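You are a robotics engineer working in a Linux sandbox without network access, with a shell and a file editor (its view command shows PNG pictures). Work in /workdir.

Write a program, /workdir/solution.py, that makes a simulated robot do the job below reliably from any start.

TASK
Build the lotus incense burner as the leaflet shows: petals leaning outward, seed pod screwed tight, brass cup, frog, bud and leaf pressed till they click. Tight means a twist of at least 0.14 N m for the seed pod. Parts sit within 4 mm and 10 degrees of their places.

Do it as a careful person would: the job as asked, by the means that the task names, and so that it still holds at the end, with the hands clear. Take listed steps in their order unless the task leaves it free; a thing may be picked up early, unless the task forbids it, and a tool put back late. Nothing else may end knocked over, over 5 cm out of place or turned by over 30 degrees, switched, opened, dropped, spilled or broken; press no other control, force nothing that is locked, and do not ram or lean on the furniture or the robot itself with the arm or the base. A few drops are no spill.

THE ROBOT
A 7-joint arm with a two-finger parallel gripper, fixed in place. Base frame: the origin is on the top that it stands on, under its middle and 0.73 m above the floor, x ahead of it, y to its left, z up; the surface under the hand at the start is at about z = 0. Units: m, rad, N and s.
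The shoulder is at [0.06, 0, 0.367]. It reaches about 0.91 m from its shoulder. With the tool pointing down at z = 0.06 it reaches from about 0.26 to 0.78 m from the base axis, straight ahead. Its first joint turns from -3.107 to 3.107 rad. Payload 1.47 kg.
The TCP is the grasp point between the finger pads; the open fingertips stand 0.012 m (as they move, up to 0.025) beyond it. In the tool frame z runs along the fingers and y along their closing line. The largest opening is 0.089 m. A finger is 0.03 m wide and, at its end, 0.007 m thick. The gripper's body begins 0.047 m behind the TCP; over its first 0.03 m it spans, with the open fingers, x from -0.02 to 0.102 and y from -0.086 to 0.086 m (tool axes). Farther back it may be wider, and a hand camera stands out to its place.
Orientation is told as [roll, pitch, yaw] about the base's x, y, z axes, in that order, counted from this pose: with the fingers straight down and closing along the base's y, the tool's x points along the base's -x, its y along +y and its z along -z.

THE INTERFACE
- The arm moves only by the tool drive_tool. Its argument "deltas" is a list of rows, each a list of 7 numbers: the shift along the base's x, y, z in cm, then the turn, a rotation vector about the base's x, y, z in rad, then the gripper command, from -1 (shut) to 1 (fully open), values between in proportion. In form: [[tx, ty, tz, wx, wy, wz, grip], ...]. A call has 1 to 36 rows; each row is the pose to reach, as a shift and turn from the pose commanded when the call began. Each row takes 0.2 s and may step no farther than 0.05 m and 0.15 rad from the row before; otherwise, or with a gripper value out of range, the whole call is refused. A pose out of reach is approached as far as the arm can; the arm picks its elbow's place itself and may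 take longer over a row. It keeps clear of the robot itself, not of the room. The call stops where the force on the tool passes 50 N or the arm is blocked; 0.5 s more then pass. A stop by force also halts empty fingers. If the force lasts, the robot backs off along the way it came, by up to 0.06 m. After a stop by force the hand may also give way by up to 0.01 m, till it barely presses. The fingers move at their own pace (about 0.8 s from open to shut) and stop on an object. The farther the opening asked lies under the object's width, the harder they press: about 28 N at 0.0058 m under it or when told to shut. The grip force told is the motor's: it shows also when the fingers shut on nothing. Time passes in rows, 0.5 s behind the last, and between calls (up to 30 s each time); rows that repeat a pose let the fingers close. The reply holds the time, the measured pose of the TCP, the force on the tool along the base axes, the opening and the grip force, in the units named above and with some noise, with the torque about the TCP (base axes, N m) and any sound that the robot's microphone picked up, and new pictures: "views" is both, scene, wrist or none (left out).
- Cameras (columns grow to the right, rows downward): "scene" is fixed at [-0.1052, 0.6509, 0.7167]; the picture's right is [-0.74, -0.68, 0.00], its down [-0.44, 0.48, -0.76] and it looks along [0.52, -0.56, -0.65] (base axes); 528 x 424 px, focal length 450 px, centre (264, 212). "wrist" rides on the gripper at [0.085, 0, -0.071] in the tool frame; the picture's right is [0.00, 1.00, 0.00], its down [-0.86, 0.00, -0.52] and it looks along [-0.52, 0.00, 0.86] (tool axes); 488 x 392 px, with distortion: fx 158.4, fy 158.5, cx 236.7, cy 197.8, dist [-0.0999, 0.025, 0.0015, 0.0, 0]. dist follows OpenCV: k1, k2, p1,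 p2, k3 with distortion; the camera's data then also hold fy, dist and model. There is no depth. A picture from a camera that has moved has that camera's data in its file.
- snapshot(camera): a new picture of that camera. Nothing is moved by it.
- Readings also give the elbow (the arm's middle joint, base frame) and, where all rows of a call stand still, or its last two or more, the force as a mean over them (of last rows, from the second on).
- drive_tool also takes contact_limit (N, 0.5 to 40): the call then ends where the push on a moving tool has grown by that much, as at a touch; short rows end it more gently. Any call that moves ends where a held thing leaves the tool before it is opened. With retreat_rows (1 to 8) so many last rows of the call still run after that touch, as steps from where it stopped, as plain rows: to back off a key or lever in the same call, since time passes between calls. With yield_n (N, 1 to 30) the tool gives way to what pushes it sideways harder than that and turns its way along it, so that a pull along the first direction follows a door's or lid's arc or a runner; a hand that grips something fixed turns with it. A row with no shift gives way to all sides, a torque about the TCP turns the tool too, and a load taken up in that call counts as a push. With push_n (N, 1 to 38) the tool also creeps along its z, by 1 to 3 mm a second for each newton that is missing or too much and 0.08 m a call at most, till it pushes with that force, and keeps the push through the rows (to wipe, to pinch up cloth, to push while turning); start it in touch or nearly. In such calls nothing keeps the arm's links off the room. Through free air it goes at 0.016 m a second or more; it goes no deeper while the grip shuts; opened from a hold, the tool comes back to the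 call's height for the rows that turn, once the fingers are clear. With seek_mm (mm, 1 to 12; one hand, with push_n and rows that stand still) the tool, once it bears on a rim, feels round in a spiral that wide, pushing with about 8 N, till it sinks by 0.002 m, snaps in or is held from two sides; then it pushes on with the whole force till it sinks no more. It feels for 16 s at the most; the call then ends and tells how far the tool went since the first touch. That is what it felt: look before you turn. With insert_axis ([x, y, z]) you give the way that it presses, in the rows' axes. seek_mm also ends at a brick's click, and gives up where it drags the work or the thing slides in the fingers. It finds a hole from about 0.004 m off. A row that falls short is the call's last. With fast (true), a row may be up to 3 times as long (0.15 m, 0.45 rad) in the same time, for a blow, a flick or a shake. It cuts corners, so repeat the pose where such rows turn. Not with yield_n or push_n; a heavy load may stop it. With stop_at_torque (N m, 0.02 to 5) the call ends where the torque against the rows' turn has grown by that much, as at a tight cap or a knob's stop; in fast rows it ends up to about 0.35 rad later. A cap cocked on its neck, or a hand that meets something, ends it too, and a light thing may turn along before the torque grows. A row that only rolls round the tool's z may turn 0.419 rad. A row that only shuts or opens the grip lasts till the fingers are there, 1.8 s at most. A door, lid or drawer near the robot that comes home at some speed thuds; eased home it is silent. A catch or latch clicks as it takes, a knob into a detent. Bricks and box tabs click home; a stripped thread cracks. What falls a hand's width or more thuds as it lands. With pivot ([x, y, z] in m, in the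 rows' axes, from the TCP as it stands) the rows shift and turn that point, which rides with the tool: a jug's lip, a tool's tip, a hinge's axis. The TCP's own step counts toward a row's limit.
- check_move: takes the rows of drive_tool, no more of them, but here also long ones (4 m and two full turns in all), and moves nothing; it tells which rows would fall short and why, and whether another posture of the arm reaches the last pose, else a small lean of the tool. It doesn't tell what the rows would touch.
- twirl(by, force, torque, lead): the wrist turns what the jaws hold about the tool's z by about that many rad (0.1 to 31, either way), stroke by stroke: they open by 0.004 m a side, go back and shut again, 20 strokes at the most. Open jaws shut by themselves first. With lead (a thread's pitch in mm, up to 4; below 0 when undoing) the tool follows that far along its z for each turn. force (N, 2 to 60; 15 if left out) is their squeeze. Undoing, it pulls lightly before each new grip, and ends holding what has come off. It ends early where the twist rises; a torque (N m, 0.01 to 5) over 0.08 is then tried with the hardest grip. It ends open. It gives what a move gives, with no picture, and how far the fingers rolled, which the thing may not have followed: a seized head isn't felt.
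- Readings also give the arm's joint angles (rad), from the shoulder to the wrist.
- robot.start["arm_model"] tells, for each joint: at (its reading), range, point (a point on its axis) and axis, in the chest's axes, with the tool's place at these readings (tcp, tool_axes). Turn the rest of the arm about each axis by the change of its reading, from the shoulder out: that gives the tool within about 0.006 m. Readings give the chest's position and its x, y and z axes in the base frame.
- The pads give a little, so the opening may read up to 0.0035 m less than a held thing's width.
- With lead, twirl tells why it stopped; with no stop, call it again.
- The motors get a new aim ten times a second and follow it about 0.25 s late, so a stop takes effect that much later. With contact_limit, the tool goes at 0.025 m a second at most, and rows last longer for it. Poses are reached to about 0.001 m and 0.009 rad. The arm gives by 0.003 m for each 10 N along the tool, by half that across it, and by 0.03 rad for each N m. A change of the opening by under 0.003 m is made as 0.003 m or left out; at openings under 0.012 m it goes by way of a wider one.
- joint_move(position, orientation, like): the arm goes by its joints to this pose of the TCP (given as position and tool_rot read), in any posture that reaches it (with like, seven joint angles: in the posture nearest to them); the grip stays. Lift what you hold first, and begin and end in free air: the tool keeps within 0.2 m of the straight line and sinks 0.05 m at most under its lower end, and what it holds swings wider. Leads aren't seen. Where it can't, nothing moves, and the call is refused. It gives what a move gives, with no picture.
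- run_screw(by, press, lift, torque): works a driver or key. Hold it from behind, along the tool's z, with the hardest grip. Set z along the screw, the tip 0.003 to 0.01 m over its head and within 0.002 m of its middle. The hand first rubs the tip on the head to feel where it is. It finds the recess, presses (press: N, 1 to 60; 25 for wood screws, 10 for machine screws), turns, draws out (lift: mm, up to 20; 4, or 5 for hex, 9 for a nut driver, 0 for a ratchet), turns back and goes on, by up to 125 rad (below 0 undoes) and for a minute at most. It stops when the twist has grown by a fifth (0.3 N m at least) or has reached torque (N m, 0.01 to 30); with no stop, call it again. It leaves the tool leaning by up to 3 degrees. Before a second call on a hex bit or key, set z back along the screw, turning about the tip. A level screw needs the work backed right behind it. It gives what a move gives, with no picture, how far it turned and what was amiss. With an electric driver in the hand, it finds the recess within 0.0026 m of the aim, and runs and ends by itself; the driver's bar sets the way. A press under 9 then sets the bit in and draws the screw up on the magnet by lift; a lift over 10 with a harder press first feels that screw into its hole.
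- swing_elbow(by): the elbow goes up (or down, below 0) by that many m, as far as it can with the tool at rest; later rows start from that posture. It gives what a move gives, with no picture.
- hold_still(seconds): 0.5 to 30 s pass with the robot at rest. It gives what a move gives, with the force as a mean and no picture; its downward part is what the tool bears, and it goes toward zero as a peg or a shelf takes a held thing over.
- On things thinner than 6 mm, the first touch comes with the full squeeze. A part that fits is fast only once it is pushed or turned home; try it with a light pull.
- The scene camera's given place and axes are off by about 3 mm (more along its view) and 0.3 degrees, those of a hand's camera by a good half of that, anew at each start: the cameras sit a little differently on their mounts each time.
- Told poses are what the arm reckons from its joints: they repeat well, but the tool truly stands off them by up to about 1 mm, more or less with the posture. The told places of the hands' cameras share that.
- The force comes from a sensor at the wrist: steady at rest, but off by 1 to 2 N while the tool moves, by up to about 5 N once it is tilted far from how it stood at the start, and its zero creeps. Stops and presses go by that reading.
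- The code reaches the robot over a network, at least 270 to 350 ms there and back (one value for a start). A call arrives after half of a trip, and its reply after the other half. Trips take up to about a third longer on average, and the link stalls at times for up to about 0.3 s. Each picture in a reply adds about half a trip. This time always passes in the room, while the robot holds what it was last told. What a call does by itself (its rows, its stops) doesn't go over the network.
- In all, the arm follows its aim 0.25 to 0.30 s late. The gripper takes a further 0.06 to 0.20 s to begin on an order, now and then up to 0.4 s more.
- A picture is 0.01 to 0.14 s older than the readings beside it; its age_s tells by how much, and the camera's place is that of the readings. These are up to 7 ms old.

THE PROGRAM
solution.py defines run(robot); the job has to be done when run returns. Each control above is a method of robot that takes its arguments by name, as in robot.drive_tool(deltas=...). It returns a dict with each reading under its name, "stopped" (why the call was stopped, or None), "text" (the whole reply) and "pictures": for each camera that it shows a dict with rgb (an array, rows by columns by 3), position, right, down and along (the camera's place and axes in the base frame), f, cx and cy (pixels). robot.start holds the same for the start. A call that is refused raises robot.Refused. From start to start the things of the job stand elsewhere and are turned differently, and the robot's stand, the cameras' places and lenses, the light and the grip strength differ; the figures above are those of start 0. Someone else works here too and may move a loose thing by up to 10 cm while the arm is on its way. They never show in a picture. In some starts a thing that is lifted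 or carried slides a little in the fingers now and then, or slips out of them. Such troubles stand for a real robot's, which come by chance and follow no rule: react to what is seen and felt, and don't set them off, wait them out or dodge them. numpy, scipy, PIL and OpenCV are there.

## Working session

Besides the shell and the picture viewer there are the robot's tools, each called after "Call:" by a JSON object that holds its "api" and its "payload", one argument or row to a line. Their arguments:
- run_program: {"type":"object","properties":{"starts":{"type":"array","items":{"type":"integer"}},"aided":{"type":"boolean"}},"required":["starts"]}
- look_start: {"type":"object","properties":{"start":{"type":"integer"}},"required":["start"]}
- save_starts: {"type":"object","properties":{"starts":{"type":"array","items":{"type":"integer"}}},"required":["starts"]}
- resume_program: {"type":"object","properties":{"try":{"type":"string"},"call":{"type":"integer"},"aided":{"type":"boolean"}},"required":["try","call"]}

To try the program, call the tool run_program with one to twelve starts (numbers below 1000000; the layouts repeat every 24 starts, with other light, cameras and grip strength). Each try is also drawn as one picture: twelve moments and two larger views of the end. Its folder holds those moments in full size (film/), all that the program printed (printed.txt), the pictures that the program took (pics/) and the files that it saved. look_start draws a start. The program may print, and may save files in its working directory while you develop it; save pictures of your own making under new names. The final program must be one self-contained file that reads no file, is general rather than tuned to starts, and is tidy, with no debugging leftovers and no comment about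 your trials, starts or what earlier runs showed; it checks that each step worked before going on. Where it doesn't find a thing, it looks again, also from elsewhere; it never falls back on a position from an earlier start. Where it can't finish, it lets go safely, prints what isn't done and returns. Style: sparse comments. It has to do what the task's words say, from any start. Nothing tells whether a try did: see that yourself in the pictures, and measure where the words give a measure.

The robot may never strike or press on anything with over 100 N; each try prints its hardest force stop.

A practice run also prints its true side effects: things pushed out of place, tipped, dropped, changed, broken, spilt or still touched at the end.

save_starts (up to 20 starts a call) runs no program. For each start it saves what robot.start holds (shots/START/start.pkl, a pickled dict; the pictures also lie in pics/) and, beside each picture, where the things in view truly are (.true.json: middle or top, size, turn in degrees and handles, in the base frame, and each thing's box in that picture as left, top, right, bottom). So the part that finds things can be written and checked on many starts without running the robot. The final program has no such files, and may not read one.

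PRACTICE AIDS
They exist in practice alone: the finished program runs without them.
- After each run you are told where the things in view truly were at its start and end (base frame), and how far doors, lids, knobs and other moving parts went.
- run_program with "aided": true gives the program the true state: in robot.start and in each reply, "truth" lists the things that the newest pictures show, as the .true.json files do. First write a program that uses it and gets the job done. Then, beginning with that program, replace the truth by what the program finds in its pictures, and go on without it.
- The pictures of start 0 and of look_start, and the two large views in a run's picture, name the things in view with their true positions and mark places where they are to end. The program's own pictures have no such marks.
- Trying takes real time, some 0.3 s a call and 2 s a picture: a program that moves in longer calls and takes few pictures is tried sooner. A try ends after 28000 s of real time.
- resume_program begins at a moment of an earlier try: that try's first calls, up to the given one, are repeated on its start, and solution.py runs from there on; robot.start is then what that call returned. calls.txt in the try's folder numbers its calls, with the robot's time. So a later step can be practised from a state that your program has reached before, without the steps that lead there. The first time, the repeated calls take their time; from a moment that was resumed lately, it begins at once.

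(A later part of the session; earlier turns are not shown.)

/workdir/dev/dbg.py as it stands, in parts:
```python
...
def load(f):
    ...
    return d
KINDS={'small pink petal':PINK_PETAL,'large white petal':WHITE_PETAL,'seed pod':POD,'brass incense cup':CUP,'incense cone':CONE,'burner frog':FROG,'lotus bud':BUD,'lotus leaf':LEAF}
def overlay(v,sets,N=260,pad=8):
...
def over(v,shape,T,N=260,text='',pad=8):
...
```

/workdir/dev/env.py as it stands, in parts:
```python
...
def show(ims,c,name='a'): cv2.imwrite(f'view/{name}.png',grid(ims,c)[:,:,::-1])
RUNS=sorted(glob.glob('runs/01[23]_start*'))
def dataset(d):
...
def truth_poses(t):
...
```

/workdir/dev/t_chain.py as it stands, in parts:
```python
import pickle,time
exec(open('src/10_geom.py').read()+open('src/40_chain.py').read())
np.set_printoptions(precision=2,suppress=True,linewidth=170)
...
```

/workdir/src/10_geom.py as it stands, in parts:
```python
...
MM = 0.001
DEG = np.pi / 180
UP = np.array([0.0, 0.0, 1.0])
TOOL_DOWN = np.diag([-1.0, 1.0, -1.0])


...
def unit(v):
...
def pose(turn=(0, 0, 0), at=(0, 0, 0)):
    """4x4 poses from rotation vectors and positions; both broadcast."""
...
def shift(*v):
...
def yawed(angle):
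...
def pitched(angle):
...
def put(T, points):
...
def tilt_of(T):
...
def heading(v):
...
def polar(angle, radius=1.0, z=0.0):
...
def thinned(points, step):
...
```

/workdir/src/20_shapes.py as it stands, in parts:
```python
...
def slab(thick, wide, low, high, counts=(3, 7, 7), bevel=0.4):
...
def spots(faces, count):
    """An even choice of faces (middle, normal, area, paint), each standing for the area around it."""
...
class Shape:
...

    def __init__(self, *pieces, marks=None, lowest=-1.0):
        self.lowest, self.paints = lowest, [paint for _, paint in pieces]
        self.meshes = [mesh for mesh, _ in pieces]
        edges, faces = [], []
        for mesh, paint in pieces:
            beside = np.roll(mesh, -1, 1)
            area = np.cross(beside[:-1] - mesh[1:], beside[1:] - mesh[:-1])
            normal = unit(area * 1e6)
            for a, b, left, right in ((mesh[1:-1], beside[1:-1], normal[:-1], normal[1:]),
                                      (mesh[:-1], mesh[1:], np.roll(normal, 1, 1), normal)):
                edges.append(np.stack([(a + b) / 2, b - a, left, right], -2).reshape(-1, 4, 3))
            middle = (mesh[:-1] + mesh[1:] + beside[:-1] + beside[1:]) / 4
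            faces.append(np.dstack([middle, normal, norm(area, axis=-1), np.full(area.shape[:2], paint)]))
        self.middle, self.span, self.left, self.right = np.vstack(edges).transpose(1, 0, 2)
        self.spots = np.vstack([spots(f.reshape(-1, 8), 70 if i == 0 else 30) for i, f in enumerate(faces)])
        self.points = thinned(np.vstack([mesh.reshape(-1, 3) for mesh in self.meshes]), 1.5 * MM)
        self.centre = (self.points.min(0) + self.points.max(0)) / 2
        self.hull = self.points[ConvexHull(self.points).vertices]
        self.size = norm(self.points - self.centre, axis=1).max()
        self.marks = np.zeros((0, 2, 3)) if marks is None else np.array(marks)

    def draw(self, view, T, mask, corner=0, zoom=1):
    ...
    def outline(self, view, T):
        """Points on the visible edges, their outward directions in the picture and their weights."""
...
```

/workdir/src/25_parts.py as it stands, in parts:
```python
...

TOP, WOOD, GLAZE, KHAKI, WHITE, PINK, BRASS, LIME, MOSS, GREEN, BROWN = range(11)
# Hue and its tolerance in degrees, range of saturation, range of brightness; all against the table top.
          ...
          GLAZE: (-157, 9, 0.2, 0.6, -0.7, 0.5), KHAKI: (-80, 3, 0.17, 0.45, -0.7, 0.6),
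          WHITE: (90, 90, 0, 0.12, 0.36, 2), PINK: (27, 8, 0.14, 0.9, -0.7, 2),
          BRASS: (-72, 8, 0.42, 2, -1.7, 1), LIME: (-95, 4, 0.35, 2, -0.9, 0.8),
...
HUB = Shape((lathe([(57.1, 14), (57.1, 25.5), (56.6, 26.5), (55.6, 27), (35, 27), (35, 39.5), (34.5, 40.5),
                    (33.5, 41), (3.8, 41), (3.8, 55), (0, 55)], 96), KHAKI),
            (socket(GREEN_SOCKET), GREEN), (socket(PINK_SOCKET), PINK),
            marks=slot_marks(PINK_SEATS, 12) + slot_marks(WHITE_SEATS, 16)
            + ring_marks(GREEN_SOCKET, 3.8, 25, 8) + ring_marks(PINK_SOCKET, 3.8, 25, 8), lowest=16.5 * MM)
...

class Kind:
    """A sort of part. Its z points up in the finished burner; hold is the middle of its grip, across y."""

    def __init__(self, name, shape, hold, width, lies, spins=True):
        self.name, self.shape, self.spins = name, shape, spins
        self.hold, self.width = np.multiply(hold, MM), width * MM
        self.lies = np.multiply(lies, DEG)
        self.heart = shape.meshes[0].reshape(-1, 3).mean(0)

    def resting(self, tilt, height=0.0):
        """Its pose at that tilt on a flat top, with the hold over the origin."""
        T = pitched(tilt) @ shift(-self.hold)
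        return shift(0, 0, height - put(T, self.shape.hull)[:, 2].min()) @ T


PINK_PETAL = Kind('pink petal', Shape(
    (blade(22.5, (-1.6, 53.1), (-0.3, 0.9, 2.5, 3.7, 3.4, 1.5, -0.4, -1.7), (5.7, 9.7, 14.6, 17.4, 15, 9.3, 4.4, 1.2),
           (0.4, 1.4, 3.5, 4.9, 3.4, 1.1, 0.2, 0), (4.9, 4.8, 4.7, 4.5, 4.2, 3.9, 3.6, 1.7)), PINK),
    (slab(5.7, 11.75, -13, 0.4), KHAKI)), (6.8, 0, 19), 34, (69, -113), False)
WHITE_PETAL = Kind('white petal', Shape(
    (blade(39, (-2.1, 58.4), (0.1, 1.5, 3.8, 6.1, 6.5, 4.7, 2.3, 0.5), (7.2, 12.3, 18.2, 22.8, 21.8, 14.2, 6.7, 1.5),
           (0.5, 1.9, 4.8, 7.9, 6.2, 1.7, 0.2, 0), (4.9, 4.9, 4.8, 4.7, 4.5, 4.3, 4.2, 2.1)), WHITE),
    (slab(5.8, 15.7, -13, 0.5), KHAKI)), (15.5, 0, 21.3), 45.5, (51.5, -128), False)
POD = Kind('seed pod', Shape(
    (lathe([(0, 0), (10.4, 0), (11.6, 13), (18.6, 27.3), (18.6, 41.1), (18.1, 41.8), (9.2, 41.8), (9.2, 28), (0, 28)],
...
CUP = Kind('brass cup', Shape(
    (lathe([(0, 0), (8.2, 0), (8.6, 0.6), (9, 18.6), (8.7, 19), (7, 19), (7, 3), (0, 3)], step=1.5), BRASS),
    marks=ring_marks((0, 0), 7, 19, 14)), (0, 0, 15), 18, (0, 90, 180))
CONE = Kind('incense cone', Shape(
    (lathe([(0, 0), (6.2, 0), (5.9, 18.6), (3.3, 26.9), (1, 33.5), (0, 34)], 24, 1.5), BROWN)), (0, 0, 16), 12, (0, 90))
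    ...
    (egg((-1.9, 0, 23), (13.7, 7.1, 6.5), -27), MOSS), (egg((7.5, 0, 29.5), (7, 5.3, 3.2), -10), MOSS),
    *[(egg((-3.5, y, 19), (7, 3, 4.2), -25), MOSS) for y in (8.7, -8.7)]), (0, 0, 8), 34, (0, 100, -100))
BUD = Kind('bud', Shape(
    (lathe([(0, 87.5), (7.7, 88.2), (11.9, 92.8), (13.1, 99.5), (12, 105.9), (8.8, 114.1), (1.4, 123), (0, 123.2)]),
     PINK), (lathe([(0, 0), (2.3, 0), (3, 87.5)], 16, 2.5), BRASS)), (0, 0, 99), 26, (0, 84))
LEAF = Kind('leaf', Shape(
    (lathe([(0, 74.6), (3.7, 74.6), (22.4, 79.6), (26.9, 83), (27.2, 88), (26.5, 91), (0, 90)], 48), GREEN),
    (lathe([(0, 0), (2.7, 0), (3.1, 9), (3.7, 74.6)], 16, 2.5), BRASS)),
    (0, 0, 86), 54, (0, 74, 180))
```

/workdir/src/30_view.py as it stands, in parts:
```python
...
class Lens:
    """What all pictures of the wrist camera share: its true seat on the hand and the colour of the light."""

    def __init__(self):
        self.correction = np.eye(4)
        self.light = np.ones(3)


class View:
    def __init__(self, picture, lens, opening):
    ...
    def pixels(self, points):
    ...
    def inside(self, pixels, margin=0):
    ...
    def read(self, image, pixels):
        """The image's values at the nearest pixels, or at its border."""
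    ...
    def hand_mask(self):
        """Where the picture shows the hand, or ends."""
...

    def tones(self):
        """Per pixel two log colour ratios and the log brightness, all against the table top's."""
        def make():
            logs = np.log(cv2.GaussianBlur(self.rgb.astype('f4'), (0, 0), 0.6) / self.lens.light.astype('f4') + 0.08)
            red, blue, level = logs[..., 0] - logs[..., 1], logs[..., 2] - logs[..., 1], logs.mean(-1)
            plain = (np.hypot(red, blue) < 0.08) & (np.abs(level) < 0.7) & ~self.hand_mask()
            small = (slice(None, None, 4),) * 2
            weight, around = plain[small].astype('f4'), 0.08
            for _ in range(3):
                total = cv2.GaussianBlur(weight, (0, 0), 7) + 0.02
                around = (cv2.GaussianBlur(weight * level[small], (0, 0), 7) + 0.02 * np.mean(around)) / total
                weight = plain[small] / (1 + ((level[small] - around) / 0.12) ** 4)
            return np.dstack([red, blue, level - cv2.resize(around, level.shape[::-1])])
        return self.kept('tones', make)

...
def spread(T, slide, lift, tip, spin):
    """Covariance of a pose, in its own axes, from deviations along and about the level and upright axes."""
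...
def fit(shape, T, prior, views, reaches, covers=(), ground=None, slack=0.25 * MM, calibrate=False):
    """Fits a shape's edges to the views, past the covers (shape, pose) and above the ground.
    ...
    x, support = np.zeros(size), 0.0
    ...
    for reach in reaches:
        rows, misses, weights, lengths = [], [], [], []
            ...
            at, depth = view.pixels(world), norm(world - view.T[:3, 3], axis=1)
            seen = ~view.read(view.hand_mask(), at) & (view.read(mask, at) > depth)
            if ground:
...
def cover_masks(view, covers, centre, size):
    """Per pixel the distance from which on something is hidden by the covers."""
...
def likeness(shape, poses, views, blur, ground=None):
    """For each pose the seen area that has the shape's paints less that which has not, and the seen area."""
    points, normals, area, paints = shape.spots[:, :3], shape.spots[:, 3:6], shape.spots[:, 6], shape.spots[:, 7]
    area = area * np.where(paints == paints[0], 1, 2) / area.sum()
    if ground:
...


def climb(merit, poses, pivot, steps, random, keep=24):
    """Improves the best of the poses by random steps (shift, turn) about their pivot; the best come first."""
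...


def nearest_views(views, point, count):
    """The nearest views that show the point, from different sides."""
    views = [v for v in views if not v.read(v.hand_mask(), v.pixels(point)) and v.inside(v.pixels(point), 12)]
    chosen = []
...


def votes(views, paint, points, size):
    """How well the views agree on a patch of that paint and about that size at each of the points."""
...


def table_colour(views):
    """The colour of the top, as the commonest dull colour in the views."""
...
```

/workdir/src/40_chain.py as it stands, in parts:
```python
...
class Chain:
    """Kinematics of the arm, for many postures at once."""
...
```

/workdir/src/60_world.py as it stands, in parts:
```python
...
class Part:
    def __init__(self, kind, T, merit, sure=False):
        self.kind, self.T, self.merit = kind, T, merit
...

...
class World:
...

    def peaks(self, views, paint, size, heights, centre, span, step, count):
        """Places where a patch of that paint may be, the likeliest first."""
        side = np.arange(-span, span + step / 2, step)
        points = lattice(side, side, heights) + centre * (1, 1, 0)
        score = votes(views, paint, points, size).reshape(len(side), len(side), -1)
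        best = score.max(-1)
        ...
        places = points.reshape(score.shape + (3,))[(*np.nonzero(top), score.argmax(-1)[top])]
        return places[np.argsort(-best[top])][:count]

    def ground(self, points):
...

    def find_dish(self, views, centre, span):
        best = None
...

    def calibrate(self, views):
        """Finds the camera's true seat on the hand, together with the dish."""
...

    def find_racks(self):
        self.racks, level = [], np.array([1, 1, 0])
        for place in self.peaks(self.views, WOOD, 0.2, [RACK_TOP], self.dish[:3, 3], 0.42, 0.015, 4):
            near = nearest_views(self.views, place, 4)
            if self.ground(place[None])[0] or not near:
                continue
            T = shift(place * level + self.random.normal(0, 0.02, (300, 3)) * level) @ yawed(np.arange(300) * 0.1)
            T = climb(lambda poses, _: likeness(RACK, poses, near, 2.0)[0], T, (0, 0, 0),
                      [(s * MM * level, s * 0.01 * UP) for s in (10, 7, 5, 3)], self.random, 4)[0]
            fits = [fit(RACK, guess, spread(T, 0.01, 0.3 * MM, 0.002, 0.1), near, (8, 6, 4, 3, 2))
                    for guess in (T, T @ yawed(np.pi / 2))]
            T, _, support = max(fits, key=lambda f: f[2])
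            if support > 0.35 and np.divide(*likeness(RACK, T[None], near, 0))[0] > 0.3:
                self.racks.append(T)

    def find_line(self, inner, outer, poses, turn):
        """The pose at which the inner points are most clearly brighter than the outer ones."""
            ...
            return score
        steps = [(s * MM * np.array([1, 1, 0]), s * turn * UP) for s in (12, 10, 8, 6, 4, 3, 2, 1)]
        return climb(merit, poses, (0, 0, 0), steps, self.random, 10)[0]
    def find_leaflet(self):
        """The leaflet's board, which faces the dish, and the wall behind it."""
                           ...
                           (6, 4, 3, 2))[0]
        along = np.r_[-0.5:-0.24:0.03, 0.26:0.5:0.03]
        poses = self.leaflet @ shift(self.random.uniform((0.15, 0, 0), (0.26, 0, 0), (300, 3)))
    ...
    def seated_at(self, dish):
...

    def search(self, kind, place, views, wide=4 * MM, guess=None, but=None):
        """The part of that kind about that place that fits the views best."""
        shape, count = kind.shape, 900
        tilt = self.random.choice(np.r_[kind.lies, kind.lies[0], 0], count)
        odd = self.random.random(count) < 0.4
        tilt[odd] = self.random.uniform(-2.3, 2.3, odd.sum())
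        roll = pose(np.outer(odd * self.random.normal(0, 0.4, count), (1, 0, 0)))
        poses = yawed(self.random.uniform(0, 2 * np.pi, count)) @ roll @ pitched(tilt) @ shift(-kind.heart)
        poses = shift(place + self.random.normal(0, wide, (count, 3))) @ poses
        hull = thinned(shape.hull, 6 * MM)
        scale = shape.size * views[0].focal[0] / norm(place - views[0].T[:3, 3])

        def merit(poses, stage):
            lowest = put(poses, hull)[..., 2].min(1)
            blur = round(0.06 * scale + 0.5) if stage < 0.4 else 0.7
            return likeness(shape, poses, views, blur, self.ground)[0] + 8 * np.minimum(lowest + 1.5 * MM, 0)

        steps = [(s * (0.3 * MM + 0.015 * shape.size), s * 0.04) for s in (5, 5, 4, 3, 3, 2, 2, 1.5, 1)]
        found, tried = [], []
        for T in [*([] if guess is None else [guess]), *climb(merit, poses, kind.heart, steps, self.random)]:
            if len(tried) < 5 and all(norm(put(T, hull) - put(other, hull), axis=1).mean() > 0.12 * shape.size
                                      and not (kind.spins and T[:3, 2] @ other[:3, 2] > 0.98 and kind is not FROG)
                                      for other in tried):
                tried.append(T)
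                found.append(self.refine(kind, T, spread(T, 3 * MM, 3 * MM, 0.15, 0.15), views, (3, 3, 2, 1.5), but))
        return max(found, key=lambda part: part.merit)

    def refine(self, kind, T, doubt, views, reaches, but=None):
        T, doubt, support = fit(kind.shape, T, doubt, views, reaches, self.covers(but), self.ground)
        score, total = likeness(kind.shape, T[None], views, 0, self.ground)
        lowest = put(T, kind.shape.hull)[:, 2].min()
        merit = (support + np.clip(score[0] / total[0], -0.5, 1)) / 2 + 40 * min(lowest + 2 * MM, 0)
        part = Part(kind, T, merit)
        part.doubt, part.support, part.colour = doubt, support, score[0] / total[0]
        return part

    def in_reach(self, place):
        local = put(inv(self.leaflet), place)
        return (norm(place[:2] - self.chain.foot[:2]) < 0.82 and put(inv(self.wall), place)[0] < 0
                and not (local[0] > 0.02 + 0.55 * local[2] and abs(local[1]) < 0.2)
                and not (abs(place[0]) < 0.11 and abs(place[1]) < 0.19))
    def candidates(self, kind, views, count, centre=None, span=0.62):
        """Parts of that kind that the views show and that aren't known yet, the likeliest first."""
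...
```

View /workdir/view/a.png

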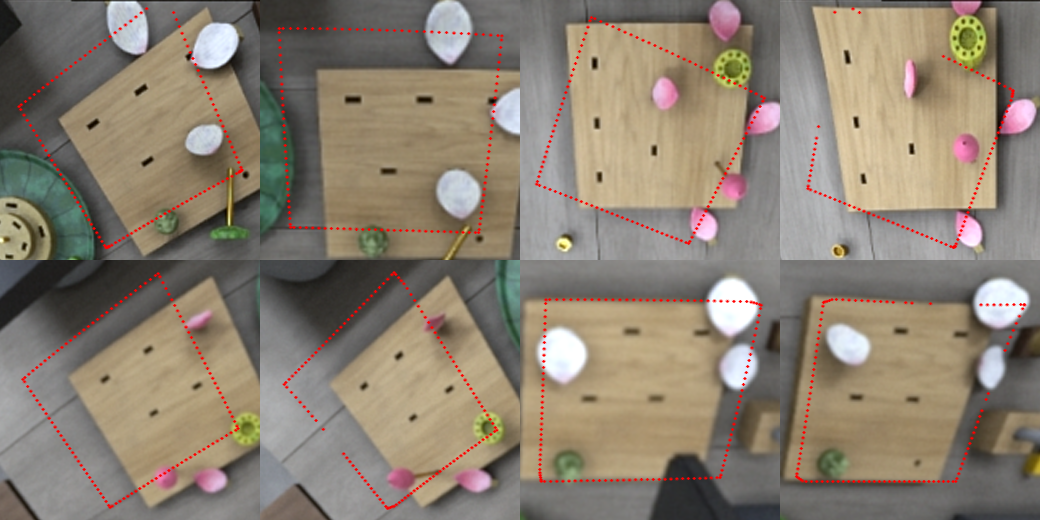

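```bash
cd /workdir; export OMP_NUM_THREADS=1 OPENBLAS_NUM_THREADS=1; python - <<'E'
import re
s=open('src/60_world.py').read()
a=s.index("    def find_dish("); b=s.index("    def calibrate(")
s=s[:a]+'''    def find_patch(self, views, paint, place, border):
        """The level pose near the place at which the border has that paint just inside it but not outside."""
        inner, outer = (border + by * unit(border * LEVEL) for by in (-0.012, 0.012))

        def merit(poses, _):
            return sum(sign * v.read(v.paint(paint, 1.5), v.pixels(put(poses, points))).mean(1)
                       for v in views for sign, points in ((1, inner), (-1, outer)))

        T = shift((place + self.random.normal(0, 0.035, (600, 3))) * LEVEL) @ yawed(np.arange(600.0))
        return climb(merit, T, (0, 0, 0), [(s * MM * LEVEL, s * 0.01 * UP) for s in (12, 8, 5, 3, 2, 1)],
                     self.random, 6)[0]

    def find_dish(self, views, centre, span):
        best = None
        covers = self.covers(seated=False)
        for place in self.peaks(views, GLAZE, 0.2, [0.012], centre, span, 0.015, 4):
            near = nearest_views(views, place, 3)
            if not near:
                continue
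            T = self.find_patch(near, GLAZE, place, polar(np.arange(0, 6.28, 0.2), 0.119, 0.013))
            turned = T @ yawed(np.arange(0, 360, 1.0) * DEG)
            score = sum(v.read(v.paint(paint, 1.5), v.pixels(put(turned, [(*np.multiply(at, MM), 0.023)])))[:, 0]
                        for v in near for paint, at in ((GREEN, GREEN_SOCKET), (PINK, PINK_SOCKET)))
            T = turned[ndimage.gaussian_filter1d(score, 3, mode='wrap').argmax()]
            T, _, support = fit(HUB, T, spread(T, 4 * MM, 0.3 * MM, 0.002, 0.04), near, (4, 3, 2, 2),
                                covers + self.seated_at(T), slack=2 * MM)
            if support > 0.35 and score.max() > 0.4 and (best is None or support > best[0]):
                best = support, T
        return best and best[1]

'''+s[b:]
a=s.index("    def find_racks("); b=s.index("    def find_line(")
s=s[:a]+'''    def find_racks(self):
        self.racks = []
        for place in self.peaks(self.views, WOOD, 0.2, [RACK_TOP], self.dish[:3, 3], 0.42, 0.015, 4):
            near = nearest_views(self.views, place, 4)
            if self.ground(place[None])[0] or not near:
                continue
            T = self.find_patch(near, WOOD, place, RACK.meshes[0][-2])
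            fits = [fit(RACK, guess, spread(T, 0.01, 0.3 * MM, 0.002, 0.1), near, (6, 4, 3, 2))
                    for guess in (T, T @ yawed(np.pi / 2))]
            T, _, support = max(fits, key=lambda f: f[2])
            if support > 0.35 and np.divide(*likeness(RACK, T[None], near, 0))[0] > 0.3:
                self.racks.append(T)

'''+s[b:]
s=s.replace("(s * MM * np.array([1, 1, 0]), s * turn * UP)","(s * MM * LEVEL, s * turn * UP)").replace("centre * (1, 1, 0)","centre * LEVEL")
open('src/60_world.py','w').write(s)
s=open('src/10_geom.py').read()
s=s.replace("UP = np.array([0.0, 0.0, 1.0])\n","UP = np.array([0.0, 0.0, 1.0])\nLEVEL = 1 - UP\n")
open('src/10_geom.py','w').write(s)
E
cat > /tmp/a.py <<'E'
exec(open('dev/env.py').read())
ims=[]
for d in RUNS:
    lens,sv,near,truth=dataset(d); C=Chain(load(d+'/start.rec')); W=World(C,lens); W.views=sv
    t,vs=[n for n in near if 'dish' in n[0]['name']][0]
    W.dish=W.find_dish(sv,C.foot,.6); W.calibrate(sv+vs); W.find_racks(); W.find_leaflet()
    R=[t for t in truth if 'rack' in t['name']]
    print(d[-2:],(W.dish[:3,3]-t['centre'])[:2]*1000,len(W.racks),[min(norm(T[:2,3]-t['centre'][:2]) for T in W.racks).round(4) for t in R],[round(heading(T[:3,0])/DEG%180,1) for T in W.racks], R[0]['yaw'] if R else '')
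    pickle.dump((W.dish,W.racks,W.leaflet,W.wall,lens.correction),open(d+'/world.pkl','wb'))
    if d in RUNS[:6]:
        for p in W.candidates(CUP,sv,4):
            v=nearest_views(sv,p.heart,1)[0]; ims.append(over(v,CUP.shape,p.T,150,f'{p.merit:.2f} {p.support:.2f} {p.colour:.2f}',14))
show(ims,8)
E
python /tmp/a.py | sed 's/np.float64//g'
```

```text
24 [-0.22 -0.74] 2 [(0.0006), (0.0007)] [(180.0), (0.1)] -90.0
25 [-0.61  1.03] 2 [(0.0013)] [(135.1), (135.2)] -135.0
26 [0.38 0.21] 2 [] [(135.2), (135.1)] 
28 [-1.29 -0.57] 2 [(0.0007)] [(0.1), (180.0)] -90.0
30 [-1.33  0.2 ] 2 [(0.0006), (0.0005)] [(134.7), (136.1)] -135.0
31 [-0.97 -0.5 ] 2 [] [(174.5), (179.1)] 
33 [-1.02  0.26] 2 [(0.0014), (0.0019)] [(0.0), (176.1)] -90.0
35 [-0.66 -0.06] 2 [] [(0.0), (180.0)] 
37 [-0.37  0.41] 2 [] [(174.4), (0.1)] 
38 [-0.24 -1.17] 2 [] [(0.0), (0.1)] 
41 [-0.32 -0.22] 2 [] [(179.7), (0.0)] 
43 [-0.41  0.03] 2 [] [(180.0), (176.6)] 
44 [0.41 0.68] 2 [] [(135.0), (134.6)] 
47 [-0.56  0.09] 2 [] [(90.0), (89.9)] 
```

View /workdir/view/a.png

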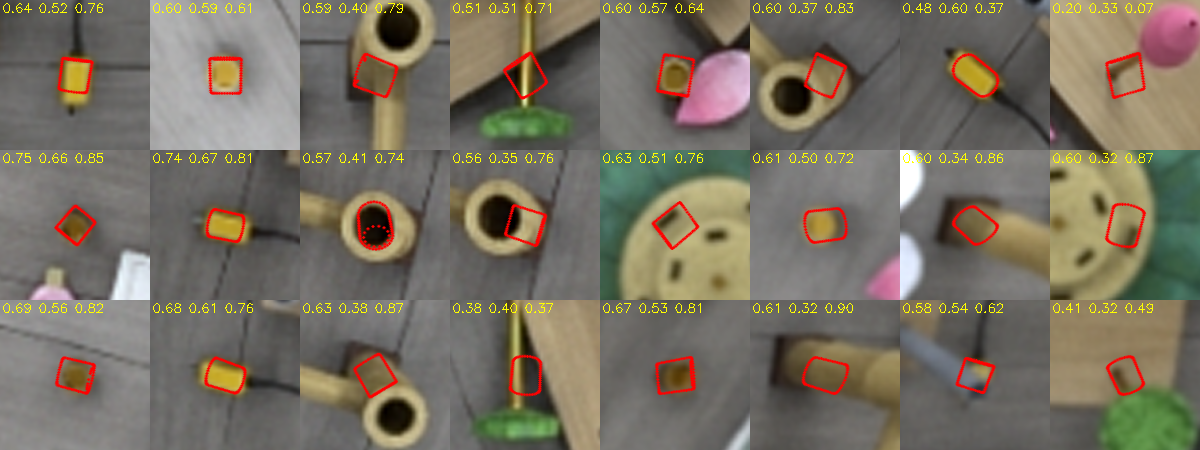

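```bash
cd /workdir; export OMP_NUM_THREADS=1 OPENBLAS_NUM_THREADS=1; python - <<'E'
s=open('src/60_world.py').read()
a=s.index("    def search("); b=s.index("    def in_reach(")
s=s[:a]+'''    def search(self, kind, place, views, wide=4 * MM, guess=None, but=None):
        """The part of that kind about that place that fits the views best, at rest or in any pose."""
        shape, count, random = kind.shape, 500, self.random
        hull = thinned(shape.hull, 6 * MM)
        scale = shape.size * views[0].focal[0] / norm(place - views[0].T[:3, 3])

        def merit(poses, stage):
            lowest = put(poses, hull)[..., 2].min(1)
            blur = round(0.06 * scale + 0.5) if stage < 0.4 else 0.7
            return likeness(shape, poses, views, blur, self.ground)[0] + 8 * np.minimum(lowest + 1.5 * MM, 0)

        def alike(A, B):
            points = [(0, 0, 0), 2 * shape.centre] if kind.round else hull
            return norm(put(A, points) - put(B, points), axis=1).mean() < 0.12 * shape.size

        def best(poses, free, most, handicap):
            steps = [(s * (0.3 * MM + 0.015 * shape.size) * (1 if free else LEVEL), s * 0.04 * (1 if free else UP))
                     for s in (5, 5, 4, 3, 3, 2, 2, 1.5, 1)[::1 if free else 2]]
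            tried = []
            for T in climb(merit, poses, kind.heart, steps, random, 24 if free else 6):
                if len(tried) < most and not any(alike(T, other) for other in tried):
                    tried.append(T)
                    doubt = spread(T, 3 * MM, *((3 * MM, 0.15) if free else (0.4 * MM, 0.025)), 0.15)
                    found.append(self.refine(kind, T, doubt, views, (3, 3, 2, 1.5), but))
                    found[-1].merit -= handicap

        found, turns = [], yawed(random.uniform(0, 2 * np.pi, count))
        places = place + random.normal(0, wide, (count, 3))
        for rank, T in enumerate(kind.rests(self.ground(place[None])[0])):
            if abs(put(T, kind.heart)[2] - place[2]) < 0.02 + 3 * wide:
                best(shift(places[:150] * LEVEL) @ turns[:150] @ T, False, 1 if kind.round else 2, 0.04 * min(rank, kind.spins))
        tilts = pose(random.normal(0, (0.3, 1.0, 0), (count, 3)) + (0, 0.5 * kind.lies.max(), 0))
        best(shift(places) @ turns @ tilts @ shift(-kind.heart), True, 4, 0.1 if kind.spins else 0.02)
        if guess is not None:
            found.append(self.refine(kind, guess, spread(guess, 3 * MM, 1 * MM, 0.05, 0.15), views, (3, 3, 2, 1.5), but))
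        return max(found, key=lambda part: part.merit)

    def refine(self, kind, T, doubt, views, reaches, but=None):
        shape, covers = kind.shape, self.covers(but)
        T, doubt, support = fit(shape, T, doubt, views, reaches, covers, self.ground)
        score, total = likeness(shape, T[None], views, 0, self.ground)
        merit = support + np.clip(score[0] / total[0], -0.5, 1) - np.mean([halo(shape, T, v, covers) for v in views])
        part = Part(kind, T, merit / 2 + 40 * min(put(T, shape.hull)[:, 2].min() + 2 * MM, 0))
        part.doubt = doubt
        return part

'''+s[b:]
s=s.replace("def __init__(self, kind, T, merit, sure=False):","def __init__(self, kind, T, merit):")
open('src/60_world.py','w').write(s)

s=open('src/30_view.py').read()
s=s.replace('''def climb(''','''def halo(shape, T, view, covers):
    """How much of the shape's main paint lies just outside its outline."""
    points, normal, length = shape.outline(view, T)
    at = view.pixels(put(T, points)) + 2.5 * normal
    length = length * (view.read(cover_masks(view, covers, put(T, shape.centre), shape.size), at) > 8)
    outside = view.read(shape.draw(view, T, np.zeros(view.rgb.shape[:2], 'u1')), at) == 0
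    return (length * outside * view.read(view.paint(shape.paints[0]), at)).sum() / (length.sum() + 1e-9)


def climb(''')
open('src/30_view.py','w').write(s)

s=open('src/25_parts.py').read()
a=s.index("class Kind:"); b=s.index("PINK_PETAL =")
s=s[:a]+'''class Kind:
    """A sort of part. Its z points up in the finished burner; hold is the middle of its grip, across y."""

    def __init__(self, name, shape, hold, width, lies, stem=0.0, spins=True, round=True):
        self.name, self.shape, self.spins, self.round = name, shape, spins, round and spins
        self.hold, self.width, self.stem = np.multiply(hold, MM), width * MM, stem * MM
        self.lies = np.multiply(lies, DEG)
        self.heart = shape.meshes[0].reshape(-1, 3).mean(0)

    def resting(self, tilt, height=0.0):
        """Its pose at that tilt on a flat top, with the heart over the origin."""
        T = pitched(tilt) @ shift(-self.heart)
        return shift(0, 0, height - put(T, self.shape.hull)[:, 2].min()) @ T

    def rests(self, height):
        """Its poses at rest at that height, the commonest first; a stem or tab may stand in a hole."""
        standing = [self.resting(0, height - self.stem)] if self.stem and height else []
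        return standing + [self.resting(tilt, height) for tilt in self.lies]


'''+s[b:]
s=s.replace("34, (69, -113), False)","34, (69, -113), 12.4, spins=False)").replace("45.5, (51.5, -128), False)","45.5, (51.5, -128), 12.4, spins=False)")
s=s.replace("34, (0, 100, -100))","34, (0, 100, -100), round=False)").replace("26, (0, 84))","26, (84,), 17)").replace("54, (0, 74, 180))","54, (74, 180), 17)")
open('src/25_parts.py','w').write(s)
E
cat > dev/t_find.py <<'E'
exec(open('dev/env.py').read())
runs=[r for r in RUNS if not sys.argv[1:] or r[-2:] in sys.argv[1:]]; ims=[]
for d in runs:
    lens,sv,near,truth=dataset(d); C=Chain(load(d+'/start.rec')); W=World(C,lens); W.views=sv; t0=time.time()
    W.dish,W.racks,W.leaflet,W.wall,lens.correction=pickle.load(open(d+'/world.pkl','rb'))[:5]
    print(d[-2:],end='')
    for name,K in [(n,KINDS[n]) for n in('seed pod','lotus bud','lotus leaf','burner frog','small pink petal','large white petal','brass incense cup','incense cone')]:
        n=5 if 'petal' in name else 1
        ps=W.candidates(K,sv,n+3); out=[]; ts=[t for t in truth if t['name']==name]; hit=[]
        for p in ps[:n+1]:
            c=put(p.T,K.shape.centre); t=min(ts or truth,key=lambda t:norm(c-t['centre'])); e=norm(c-t['centre'])*1000
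            out.append(f"{p.merit*100:.0f}"+('x' if e>15 else f"({e:.0f},{tilt_of(p.T)/DEG-t['tilt']:.0f})" if e>2.5 or abs(tilt_of(p.T)/DEG-t['tilt'])>6 else ''))
            if e<15: hit.append(t)
        for t in ts:
            if t not in hit:
                c=np.array(t['centre']); vs=nearest_views(sv,c,2)
                for v in vs:
                    im=overlay(v,[(v.pixels(c)[None],(255,0,0))],150,25); cv2.putText(im,d[-2:]+name[:10],(2,12),0,.42,(255,255,0),1); ims.append(im)
                out.append('MISS%d'%len(vs))
        W.parts+=ps[:n]
        print(' ',K.name[:4],' '.join(out),end='')
    print(f' [{time.time()-t0:.0f}s]'); pickle.dump((W.dish,W.racks,W.leaflet,W.wall,lens.correction,[(p.kind.name,p.T) for p in W.parts]),open(d+'/world.pkl','wb'))
if ims: show(ims,8,'m'+runs[0][-2:])
E
python dev/t_find.py 24 25 26 28 30 31 33 > /tmp/o1 2>&1 & python dev/t_find.py 35 37 38 41 43 44 47 > /tmp/o2 2>&1; wait; cat /tmp/o1 /tmp/o2
```

```text
24  seed 94 11x  bud 72 54x  leaf 70(3,-2) 4x  frog 81 10x  pink 82 79 77 76 72(3,44) 27x  whit 96 92 92 88 84 25x  bras 66 49x  ince 88 15x [22s]
25  seed 92 9x  bud 73 40x  leaf 85 1x  frog 81 12x  pink 86 84 83 73 23x 20x MISS2  whit 94 94 92 89 86 28x  bras 61 38x  ince 92 23x [18s]
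26  seed 90 11x  bud 76 52x  leaf 83 5x  frog 82 17x  pink 86 84 81 73(3,1) 72 22x  whit 94 91 90 87 86 37x  bras 76 54x  ince 90 29x [19s]
28  seed 87 27x  bud 71 6x  leaf 71 2x  frog 70 20x  pink 78(3,-0) 76 73(3,-0) 69 67 14x  whit 91 87 78(3,-0) 54(12,35) 24x 24x MISS2  bras 66 40x  ince 78 7x [20s]
30  seed 91 17x  bud 73 47x  leaf 73 17x  frog 77 21x  pink 84 78 78 77 72 24x  whit 97 92 92 92 91 46x  bras 70 57x  ince 80 26x [19s]
31  seed 90 16x  bud 69 8x  leaf 86 44x  frog 64 13x  pink 84 82 79 78 77(3,4) 20x  whit 95 93 92(3,-1) 91 91 22x  bras 66 46x  ince 75 19x [19s]
33  seed 89 28x  bud 63 31x  leaf 79 12x  frog 80 20x  pink 85 85 81 81 61 25x  whit 95 94 89 89 82 26x  bras 68 54x  ince 81 29x [19s]
35  seed 89 25x  bud 75 50x  leaf 84 1x  frog 79 12x  pink 79 78 70 38(14,1) 21x 16x MISS2  whit 94 92 91 87 82 38x  bras 77 43x  ince 93 15x [21s]
37  seed 88 15x  bud 57(3,-1) 20x  leaf 88 13x  frog 70 13x  pink 74 65 64(4,46) 60 54 15x  whit 92 91 90 89 85 37x  bras 66 58x  ince 60 22x [20s]
38  seed 92 8x  bud 66(4,-1) 40x  leaf 82 -5x  frog 80x 10x  pink 84 79 78 76 60 28x  whit 92 91 90 87 73 22x  bras 75 48x  ince 87 27x [21s]
41  seed 91 4x  bud 79 17x  leaf 67 6x  frog 79 22x  pink 85 85 65 45 45x 29x MISS2  whit 92 88 86 86 85 54x  bras 76 34x  ince 87 15x [22s]
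43  seed 89 6x  bud 69 32x  leaf 84 22x  frog 71 11x  pink 77 72 66 61 47x 24x MISS2  whit 93 92 90 88 75 40x  bras 71 48x  ince 87 17x [19s]
44  seed 89 17x  bud 75 55x  leaf 70 6x  frog 74x 15x  pink 83 78 75 70 69(3,1) 23x  whit 93 92 92 89 82 54x  bras 76 49x  ince 86 19x [19s]
47  seed 89 19x  bud 72 25x  leaf 88 1x  frog 62(5,31) 13x  pink 81 80(3,10) 77 75 74 19x  whit 92 91 85 26x 23x 23x MISS2 MISS2  bras 62 45x  ince 84 18x [18s]
```

```bash
cd /workdir; python -c "
import cv2,numpy as np
a,b=cv2.imread('view/m24.png'),cv2.imread('view/m35.png'); cv2.imwrite('view/a.png',np.vstack([a,b]))"
```

```text
(no output)
```

View /workdir/view/a.png

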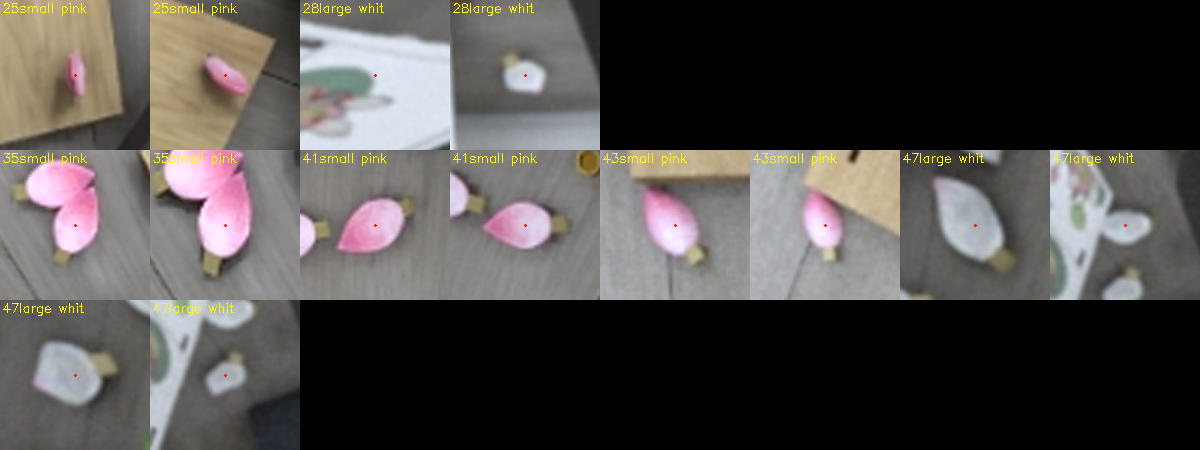

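```bash
cd /workdir; export OMP_NUM_THREADS=1 OPENBLAS_NUM_THREADS=1; python - <<'E'
s=open('src/30_view.py').read()
s=s.replace('''        self.light = np.ones(3)

''','''        self.light = np.ones(3)
        self.board = None

''',1)
s=s.replace('''    """What all pictures of the wrist camera share: its true seat on the hand and the colour of the light."""''','''    """What all pictures share: the camera's true seat, the colour of the light and the leaflet's board."""''')
s=s.replace('''    def tones(self):''','''    def shows(self, points, pixels):
        """Whether the points are hidden neither by the hand nor by the leaflet."""
        free = ~self.read(self.hand_mask(), pixels)
        if self.lens.board is not None:
            eye, local = put(inv(self.lens.board), self.T[:3, 3]), put(inv(self.lens.board), points)
            hit = eye + (local - eye) * (eye[0] / (eye[0] - local[..., :1] + 1e-9))
            free = free & ~((local[..., 0] * eye[0] < 0) & (np.abs(hit[..., 1]) < 0.215) & (hit[..., 2] < 0.305))
        return free

    def tones(self):''')
s=s.replace("seen = ~view.read(view.hand_mask(), at) & (view.read(mask, at) > depth)","seen = view.shows(world, at) & (view.read(mask, at) > depth)")
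s=s.replace("views = [v for v in views if not v.read(v.hand_mask(), v.pixels(point)) and v.inside(v.pixels(point), 12)]","views = [v for v in views if v.shows(point, v.pixels(point)) and v.inside(v.pixels(point), 12)]")
a=s.index("def votes("); b=s.index("def table_colour(")
s=s[:a]+'''def votes(views, paint, points, size, known=()):
    """How well the views agree on a patch of that paint and about that size at the points, known things aside."""
    score, total = np.zeros(len(points)), np.zeros(len(points))
    for view in views:
        at, far = view.pixels(points), norm(points - view.T[:3, 3], axis=1)
        taken = np.zeros(view.rgb.shape[:2], 'u1')
        for shape, T in known:
            if paint in shape.paints and view.inside(view.pixels(put(T, shape.centre))):
                shape.draw(view, T, taken)
        image = view.paint(paint) * (1 - cv2.dilate(taken, np.ones((3, 3), 'u1')))
        blur = max(0.25 * size * view.focal[0] / (view.T[2, 3] + 0.05), 0.6)
        patch = cv2.GaussianBlur(image, (0, 0), blur) - cv2.GaussianBlur(image, (0, 0), 4 * blur)
        weight = view.shows(points, at) * np.minimum(0.4 / far, 1.2) ** 3
        score += weight * view.read(patch, at)
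        total += weight
    return score / (total + 0.6)


'''+s[b:]
open('src/30_view.py','w').write(s)

s=open('src/60_world.py').read()
s=s.replace('''    def peaks(self, views, paint, size, heights, centre, span, step, count):''','''    def peaks(self, views, paint, size, heights, centre, span, step, known=()):''')
s=s.replace("score = votes(views, paint, points, size).reshape(len(side), len(side), -1)","""score, free = np.zeros(len(points)), self.in_reach(points)
        score[free] = votes(views, paint, points[free], size, known)
        score = score.reshape(len(side), len(side), -1)""")
s=s.replace("return places[np.argsort(-best[top])][:count]","return places[np.argsort(-best[top])]")
s=s.replace("centre, span, 0.015, 4):","centre, span, 0.015)[:4]:").replace("0.42, 0.015, 4):","0.42, 0.015)[:4]:")
s=s.replace('''        along = np.r_[-0.5''','''        self.lens.board = self.leaflet @ pitched(28.5 * DEG)
        along = np.r_[-0.5''')
a=s.index("    def in_reach(")
s=s[:a]+'''    def in_reach(self, points):
        free = (norm(points - self.chain.foot, axis=-1) < 0.82) & (np.abs(points[..., :2]) > (0.14, 0.215)).any(-1)
        if self.wall is not None:
            x, y, z = put(inv(self.leaflet), points).T
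            free &= (put(inv(self.wall), points)[..., 0] < 0) & ~((x > 0.55 * z) & (np.abs(y) < 0.21))
        return free

    def discover(self, kind, views, wanted, centre=None, span=0.62):
        """Adds parts of that kind that the views show, till there are enough good ones."""
        size = 2 * norm(np.ptp(kind.shape.meshes[0].reshape(-1, 3), axis=0)) / 3
        heights = [0.008, 0.02, 0.034, 0.048] + [0.075, 0.09, 0.105] * (kind in (BUD, LEAF))
        centre, tried, doubtful, good = self.dish[:3, 3] if centre is None else centre, [], [], []
        for _ in range(3):
            known, before = self.covers() + [(HUB, self.dish)], len(good)
            places = self.peaks(views, kind.shape.paints[0], size, heights, centre, span, max(size / 6, 4 * MM), known)
            for place in places[:wanted + 6]:
                near = nearest_views(views, place, 3)
                if not near or any(norm(place - other) < 0.008 for other in tried):
                    continue
                tried.append(place)
                part = self.search(kind, place, near, 0.12 * size + 2 * MM)
                if self.is_new(part):
                    (good if part.merit > 0.6 else doubtful).append(part)
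                    self.parts += [part] * (part in good)
                if len(good) >= wanted and kind is not CUP:
                    return good
            if len(good) in (before, wanted):
                break
        for part in sorted(doubtful, key=lambda part: -part.merit):
            if len(good) < wanted and part.merit > 0.35 and self.is_new(part):
                good.append(part)
                self.parts.append(part)
        return good

    def is_new(self, part):
        return all(norm(part.heart - other.heart) > 0.014 for other in self.parts)


'''
open('src/60_world.py','w').write(s)
s=open('src/25_parts.py').read()
s=s.replace("PINK: (27, 8, 0.14, 0.9, -0.7, 2)","PINK: (27, 8, 0.09, 0.9, -0.7, 2)")
open('src/25_parts.py','w').write(s)
s=open('dev/t_find.py').read()
s=s.replace("ps=W.candidates(K,sv,n+3)","ps=W.discover(K,sv,n)").replace("        W.parts+=ps[:n]\n","").replace("    print(d[-2:],end='')","    print(d[-2:],end=''); lens.board=W.leaflet@pitched(28.5*DEG)")
open('dev/t_find.py','w').write(s)
E
rm view/m*.png; python dev/t_find.py 24 25 26 28 30 31 33 > /tmp/o1 2>&1 & python dev/t_find.py 35 37 38 41 43 44 47 > /tmp/o2 2>&1; wait; cat /tmp/o1 /tmp/o2
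```

```text
24  seed 93  bud 72  leaf 73  frog 82  pink 73 72 74 69 71  whit 96 89 92 84 92  bras 67  ince 87 [12s]
25  seed 92  bud 74  leaf 85  frog 80  pink 82 80 75 64 MISS2  whit 87 89 92 94 94  bras 60  ince 92 [17s]
26  seed 91  bud 74  leaf 83  frog 82  pink 68 77 77 71 71  whit 95 86 90 87 91  bras 75  ince 90 [12s]
28  seed 86  bud 71  leaf 71  frog 70  pink 66(3,-0) 60(3,-0) 64(3,0) 65 68(3,5)  whit 87 91 78(3,-0) 61(11,15) 90(5,-1)  bras 65  ince 78 [16s]
30  seed 90  bud 72  leaf 73  frog 77  pink 67 76 69 61 74  whit 91 92 97 96 92  bras 69  ince 80 [13s]
31  seed 89  bud 68  leaf 87  frog 64  pink 75 77 67 68(4,2) 69  whit 91 91 93 94 92(3,-1)  bras 66  ince 74 [13s]
33  seed 89  bud 61  leaf 79  frog 80  pink 78 80 84 78 55  whit 89 96 82 94 89  bras 69  ince 81 [17s]
35  seed 89  bud 73  leaf 85  frog 79  pink 75 71 58 MISS2 MISS2  whit 91 92 82 94 88  bras 76  ince 92 [17s]
37  seed 88  bud 55(3,-1)  leaf 87  frog 72  pink 62 64(4,46) 54 MISS2 MISS2  whit 89 90 91 90 85  bras 66  ince 60 [20s]
38  seed 92  bud 63(4,-1)  leaf 82  frog 77x  pink 75 69 68 67 51  whit 90 91 90 88 73  bras 78  ince 87 [18s]
41  seed 89  bud 79  leaf 67  frog 80  pink 78 79 61(1,43) 55 50x MISS2  whit 88 86 85 92 86  bras 76  ince 87 [18s]
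43  seed 89  bud 69  leaf 83  frog 74  pink 70 61 61 50 40x MISS2  whit 93 88 90 92 79  bras 73  ince 86 [17s]
44  seed 90  bud 74  leaf 70  frog 74x  pink 73 74 67 67 69(4,1)  whit 92 89 82 93 92  bras 75  ince 85 [13s]
47  seed 89  bud 66(3,-2)  leaf 88  frog 61(4,24)  pink 64 69 62 83 74  whit 91 85 92 72 65  bras 63  ince 84 [14s]
```

```bash
cd /workdir; export OMP_NUM_THREADS=1 OPENBLAS_NUM_THREADS=1; cat > /tmp/a.py <<'E'
exec(open('dev/env.py').read())
ims=[]
for d in [r for r in RUNS if r[-2:] in('41','37')]:
    lens,sv,near,truth=dataset(d); C=Chain(load(d+'/start.rec')); W=World(C,lens); W.views=sv
    W.dish,W.racks,W.leaflet,W.wall,lens.correction=pickle.load(open(d+'/world.pkl','rb'))[:5]
    for t in truth:
        if 'pink' in t['name']:
            K,Ts=truth_poses(t); c=np.array(t['centre']); vs=nearest_views(sv,c,3)
            p=max([W.refine(K,T,spread(T,.003,.003,.1,.1),vs,(3,2,1.5)) for T in Ts],key=lambda p:p.merit); v=vs[0]
            q=W.search(K,p.heart+(.004,.004,0),vs,.007)
            print(round(p.merit,2),round(q.merit,2),np.divide(*likeness(K.shape,p.T[None],vs,0,W.ground)),round(halo(K.shape,p.T,v,[]),2), np.array([v.read(v.tones(),v.pixels(put(p.T,(x*.4*.001,0,x*.001)))) for x in (5,15,30,45)]).round(2).tolist())
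            ims.append(over(v,K.shape,p.T,150)); rgb=v.rgb; v.rgb=(v.paint(PINK)[...,None]*lens.light*2).clip(0,255).astype('u1'); ims.append(over(v,K.shape,p.T,150)); v.rgb=rgb
show(ims,10)
E
python /tmp/a.py | sed 's/0\{6,\}[0-9]*//g; s/9\{6,\}[0-9]*//g' | cut -c1-200
```

```text
0.53 0.54 [0.61] 0.35 [[0.15, 0.13, 0.43], [0.15, 0.14, 0.44], [0.3, 0.2, 0.36], [0.35, 0.2, 0.12]]
0.49 0.28 [0.47] 0.43 [[0.1, 0.15, 0.53], [0.12, 0.14, 0.51], [0.38, 0.23, 0.33], [0.35, 0.2, 0.14]]
0.45 0.2 [0.38] 0.4 [[0.08, 0.12, 0.46], [0.1, 0.14, 0.45], [0.33, 0.21, 0.3], [0.39, 0.23, 0.15]]
0.6 0.63 [0.56] 0.0 [[0.2, 0.14, 0.44], [0.24, 0.14, 0.44], [0.41, 0.2, 0.34], [0.44, 0.17, 0.13]]
0.63 0.61 [0.73] 0.43 [[0.16, 0.15, 0.52], [0.22, 0.15, 0.45], [0.45, 0.23, 0.33], [0.43, 0.24, 0.24]]
0.79 0.79 [0.82] 0.21 [[0.19, 0.15, 0.39], [0.21, 0.14, 0.37], [0.43, 0.21, 0.28], [0.45, 0.27, 0.22]]
0.77 0.78 [0.85] 0.25 [[0.18, 0.15, 0.39], [0.21, 0.14, 0.38], [0.38, 0.2, 0.34], [0.36, 0.22, 0.29]]
0.41 0.18 [0.16] 0.26 [[0.0, 0.1, 0.45], [0.03, 0.1, 0.43], [0.27, 0.19, 0.29], [0.35, 0.23, 0.17]]
0.66 0.66 [0.59] 0.18 [[0.14, 0.15, 0.55], [0.18, 0.14, 0.5], [0.41, 0.21, 0.34], [0.43, 0.25, 0.23]]
0.56 0.55 [0.45] 0.23 [[0.07, 0.13, 0.55], [0.09, 0.12, 0.52], [0.38, 0.22, 0.32], [0.43, 0.25, 0.21]]
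```

View /workdir/view/a.png

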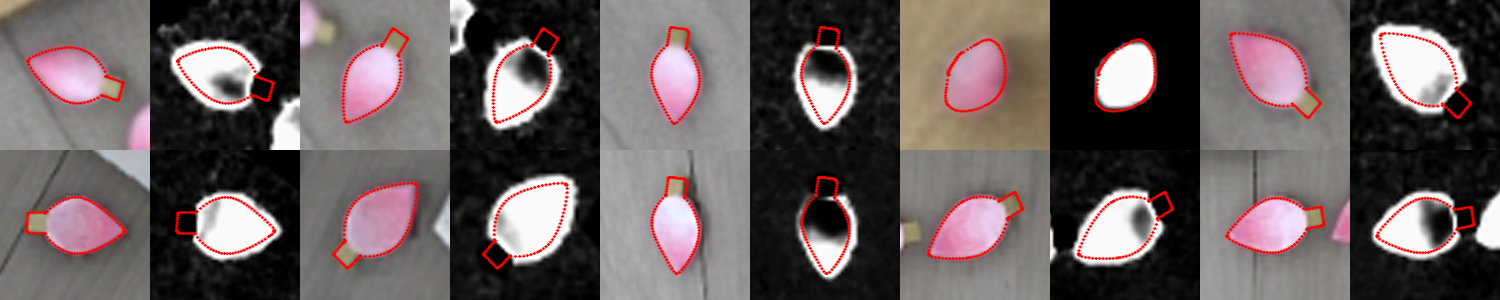

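```bash
cd /workdir; export OMP_NUM_THREADS=1 OPENBLAS_NUM_THREADS=1; python - <<'E'
s=open('src/25_parts.py').read()
s=s.replace("PINK: (27, 8, 0.09, 0.9, -0.7, 2)","PINK: (29, 8, 0.2, 0.9, -0.7, 2), PALE: (58, 35, 0.08, 0.6, 0.15, 2)")
s=s.replace("WHITE, PINK, BRASS, LIME, MOSS, GREEN, BROWN = range(11)","WHITE, PINK, PALE, BRASS, LIME, MOSS, GREEN, BROWN = range(12)")
s=s.replace("(slab(5.7, 11.75, -13, 0.4), KHAKI)),","(slab(5.7, 11.75, -13, 0.4), KHAKI), base=(PALE, 22 * MM)),")
open('src/25_parts.py','w').write(s)
s=open('src/20_shapes.py').read()
s=s.replace("def __init__(self, *pieces, marks=None, lowest=-1.0):","def __init__(self, *pieces, marks=None, lowest=-1.0, base=None):")
s=s.replace('''        self.points = thinned(''','''        self.spots[70:, 6] *= 2
        if base:
            self.spots[:70, 7] = np.where(self.spots[:70, 2] < base[1], base[0], self.paints[0])
            self.paints.append(base[0])
        self.points = thinned(''')
open('src/20_shapes.py','w').write(s)
s=open('src/30_view.py').read()
s=s.replace("area = area * np.where(paints == paints[0], 1, 2) / area.sum()","area = area / area.sum()")
open('src/30_view.py','w').write(s)
E
rm view/m*.png; python dev/t_find.py 24 25 26 28 30 31 33 > /tmp/o1 2>&1 & python dev/t_find.py 35 37 38 41 43 44 47 > /tmp/o2 2>&1; wait; cat /tmp/o1 /tmp/o2
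```

```text
24  seed 93  bud 71  leaf 70  frog 83  pink 79 87 88 88 70(3,45)  whit 96 89 92 85 92  bras 65  ince 88 [14s]
25  seed 92  bud 70  leaf 85  frog 81  pink 87 90 89 86 MISS2  whit 86 89 92 94 94  bras 60  ince 91 [13s]
26  seed 91  bud 76  leaf 83  frog 84  pink 91 88 78 90 81  whit 95 86 90 87 91  bras 75  ince 90 [11s]
28  seed 86  bud 69  leaf 71  frog 69(6,34)  pink 87(3,-0) 87(3,0) 84(3,-0) 73 63  whit 87 91 78(3,-0) 65(11,16) 90(5,-1)  bras 65  ince 78 [15s]
30  seed 90  bud 72  leaf 73  frog 78  pink 90 85 88 89 72  whit 91 92 97 96 92  bras 69  ince 80 [12s]
31  seed 89  bud 67  leaf 87  frog 65  pink 87 88 79(3,4) 87 86  whit 91 91 93 94 92(3,-1)  bras 66  ince 74 [12s]
33  seed 89  bud 61  leaf 78  frog 81  pink 84 89 87 88 87  whit 89 96 82 94 89  bras 68  ince 81 [14s]
35  seed 89  bud 72  leaf 85  frog 82  pink 85 89 73 88 87  whit 91 92 82 94 88  bras 76  ince 93 [14s]
37  seed 88  bud 55(3,-1)  leaf 88  frog 73  pink 83 78 84 83 57(5,46)  whit 89 90 91 91 85  bras 64  ince 63 [16s]
38  seed 92  bud 64(4,-1)  leaf 82  frog 81x  pink 89 87 88 88 88  whit 90 91 90 87 73  bras 75  ince 88 [13s]
41  seed 89  bud 77  leaf 67  frog 81  pink 89 89 89 90 81  whit 88 87 85 92 86  bras 78  ince 87 [12s]
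43  seed 89  bud 68  leaf 83  frog 74  pink 90 86(3,0) 81 80 78(3,1)  whit 93 88 90 92 79  bras 71  ince 87 [13s]
44  seed 90  bud 73  leaf 71  frog 76x  pink 78 89 89 82 65  whit 92 89 82 93 92  bras 75  ince 85 [13s]
47  seed 89  bud 70  leaf 88  frog 66  pink 86 88 85 74 71  whit 91 85 92 72 65  bras 63  ince 84 [14s]
```

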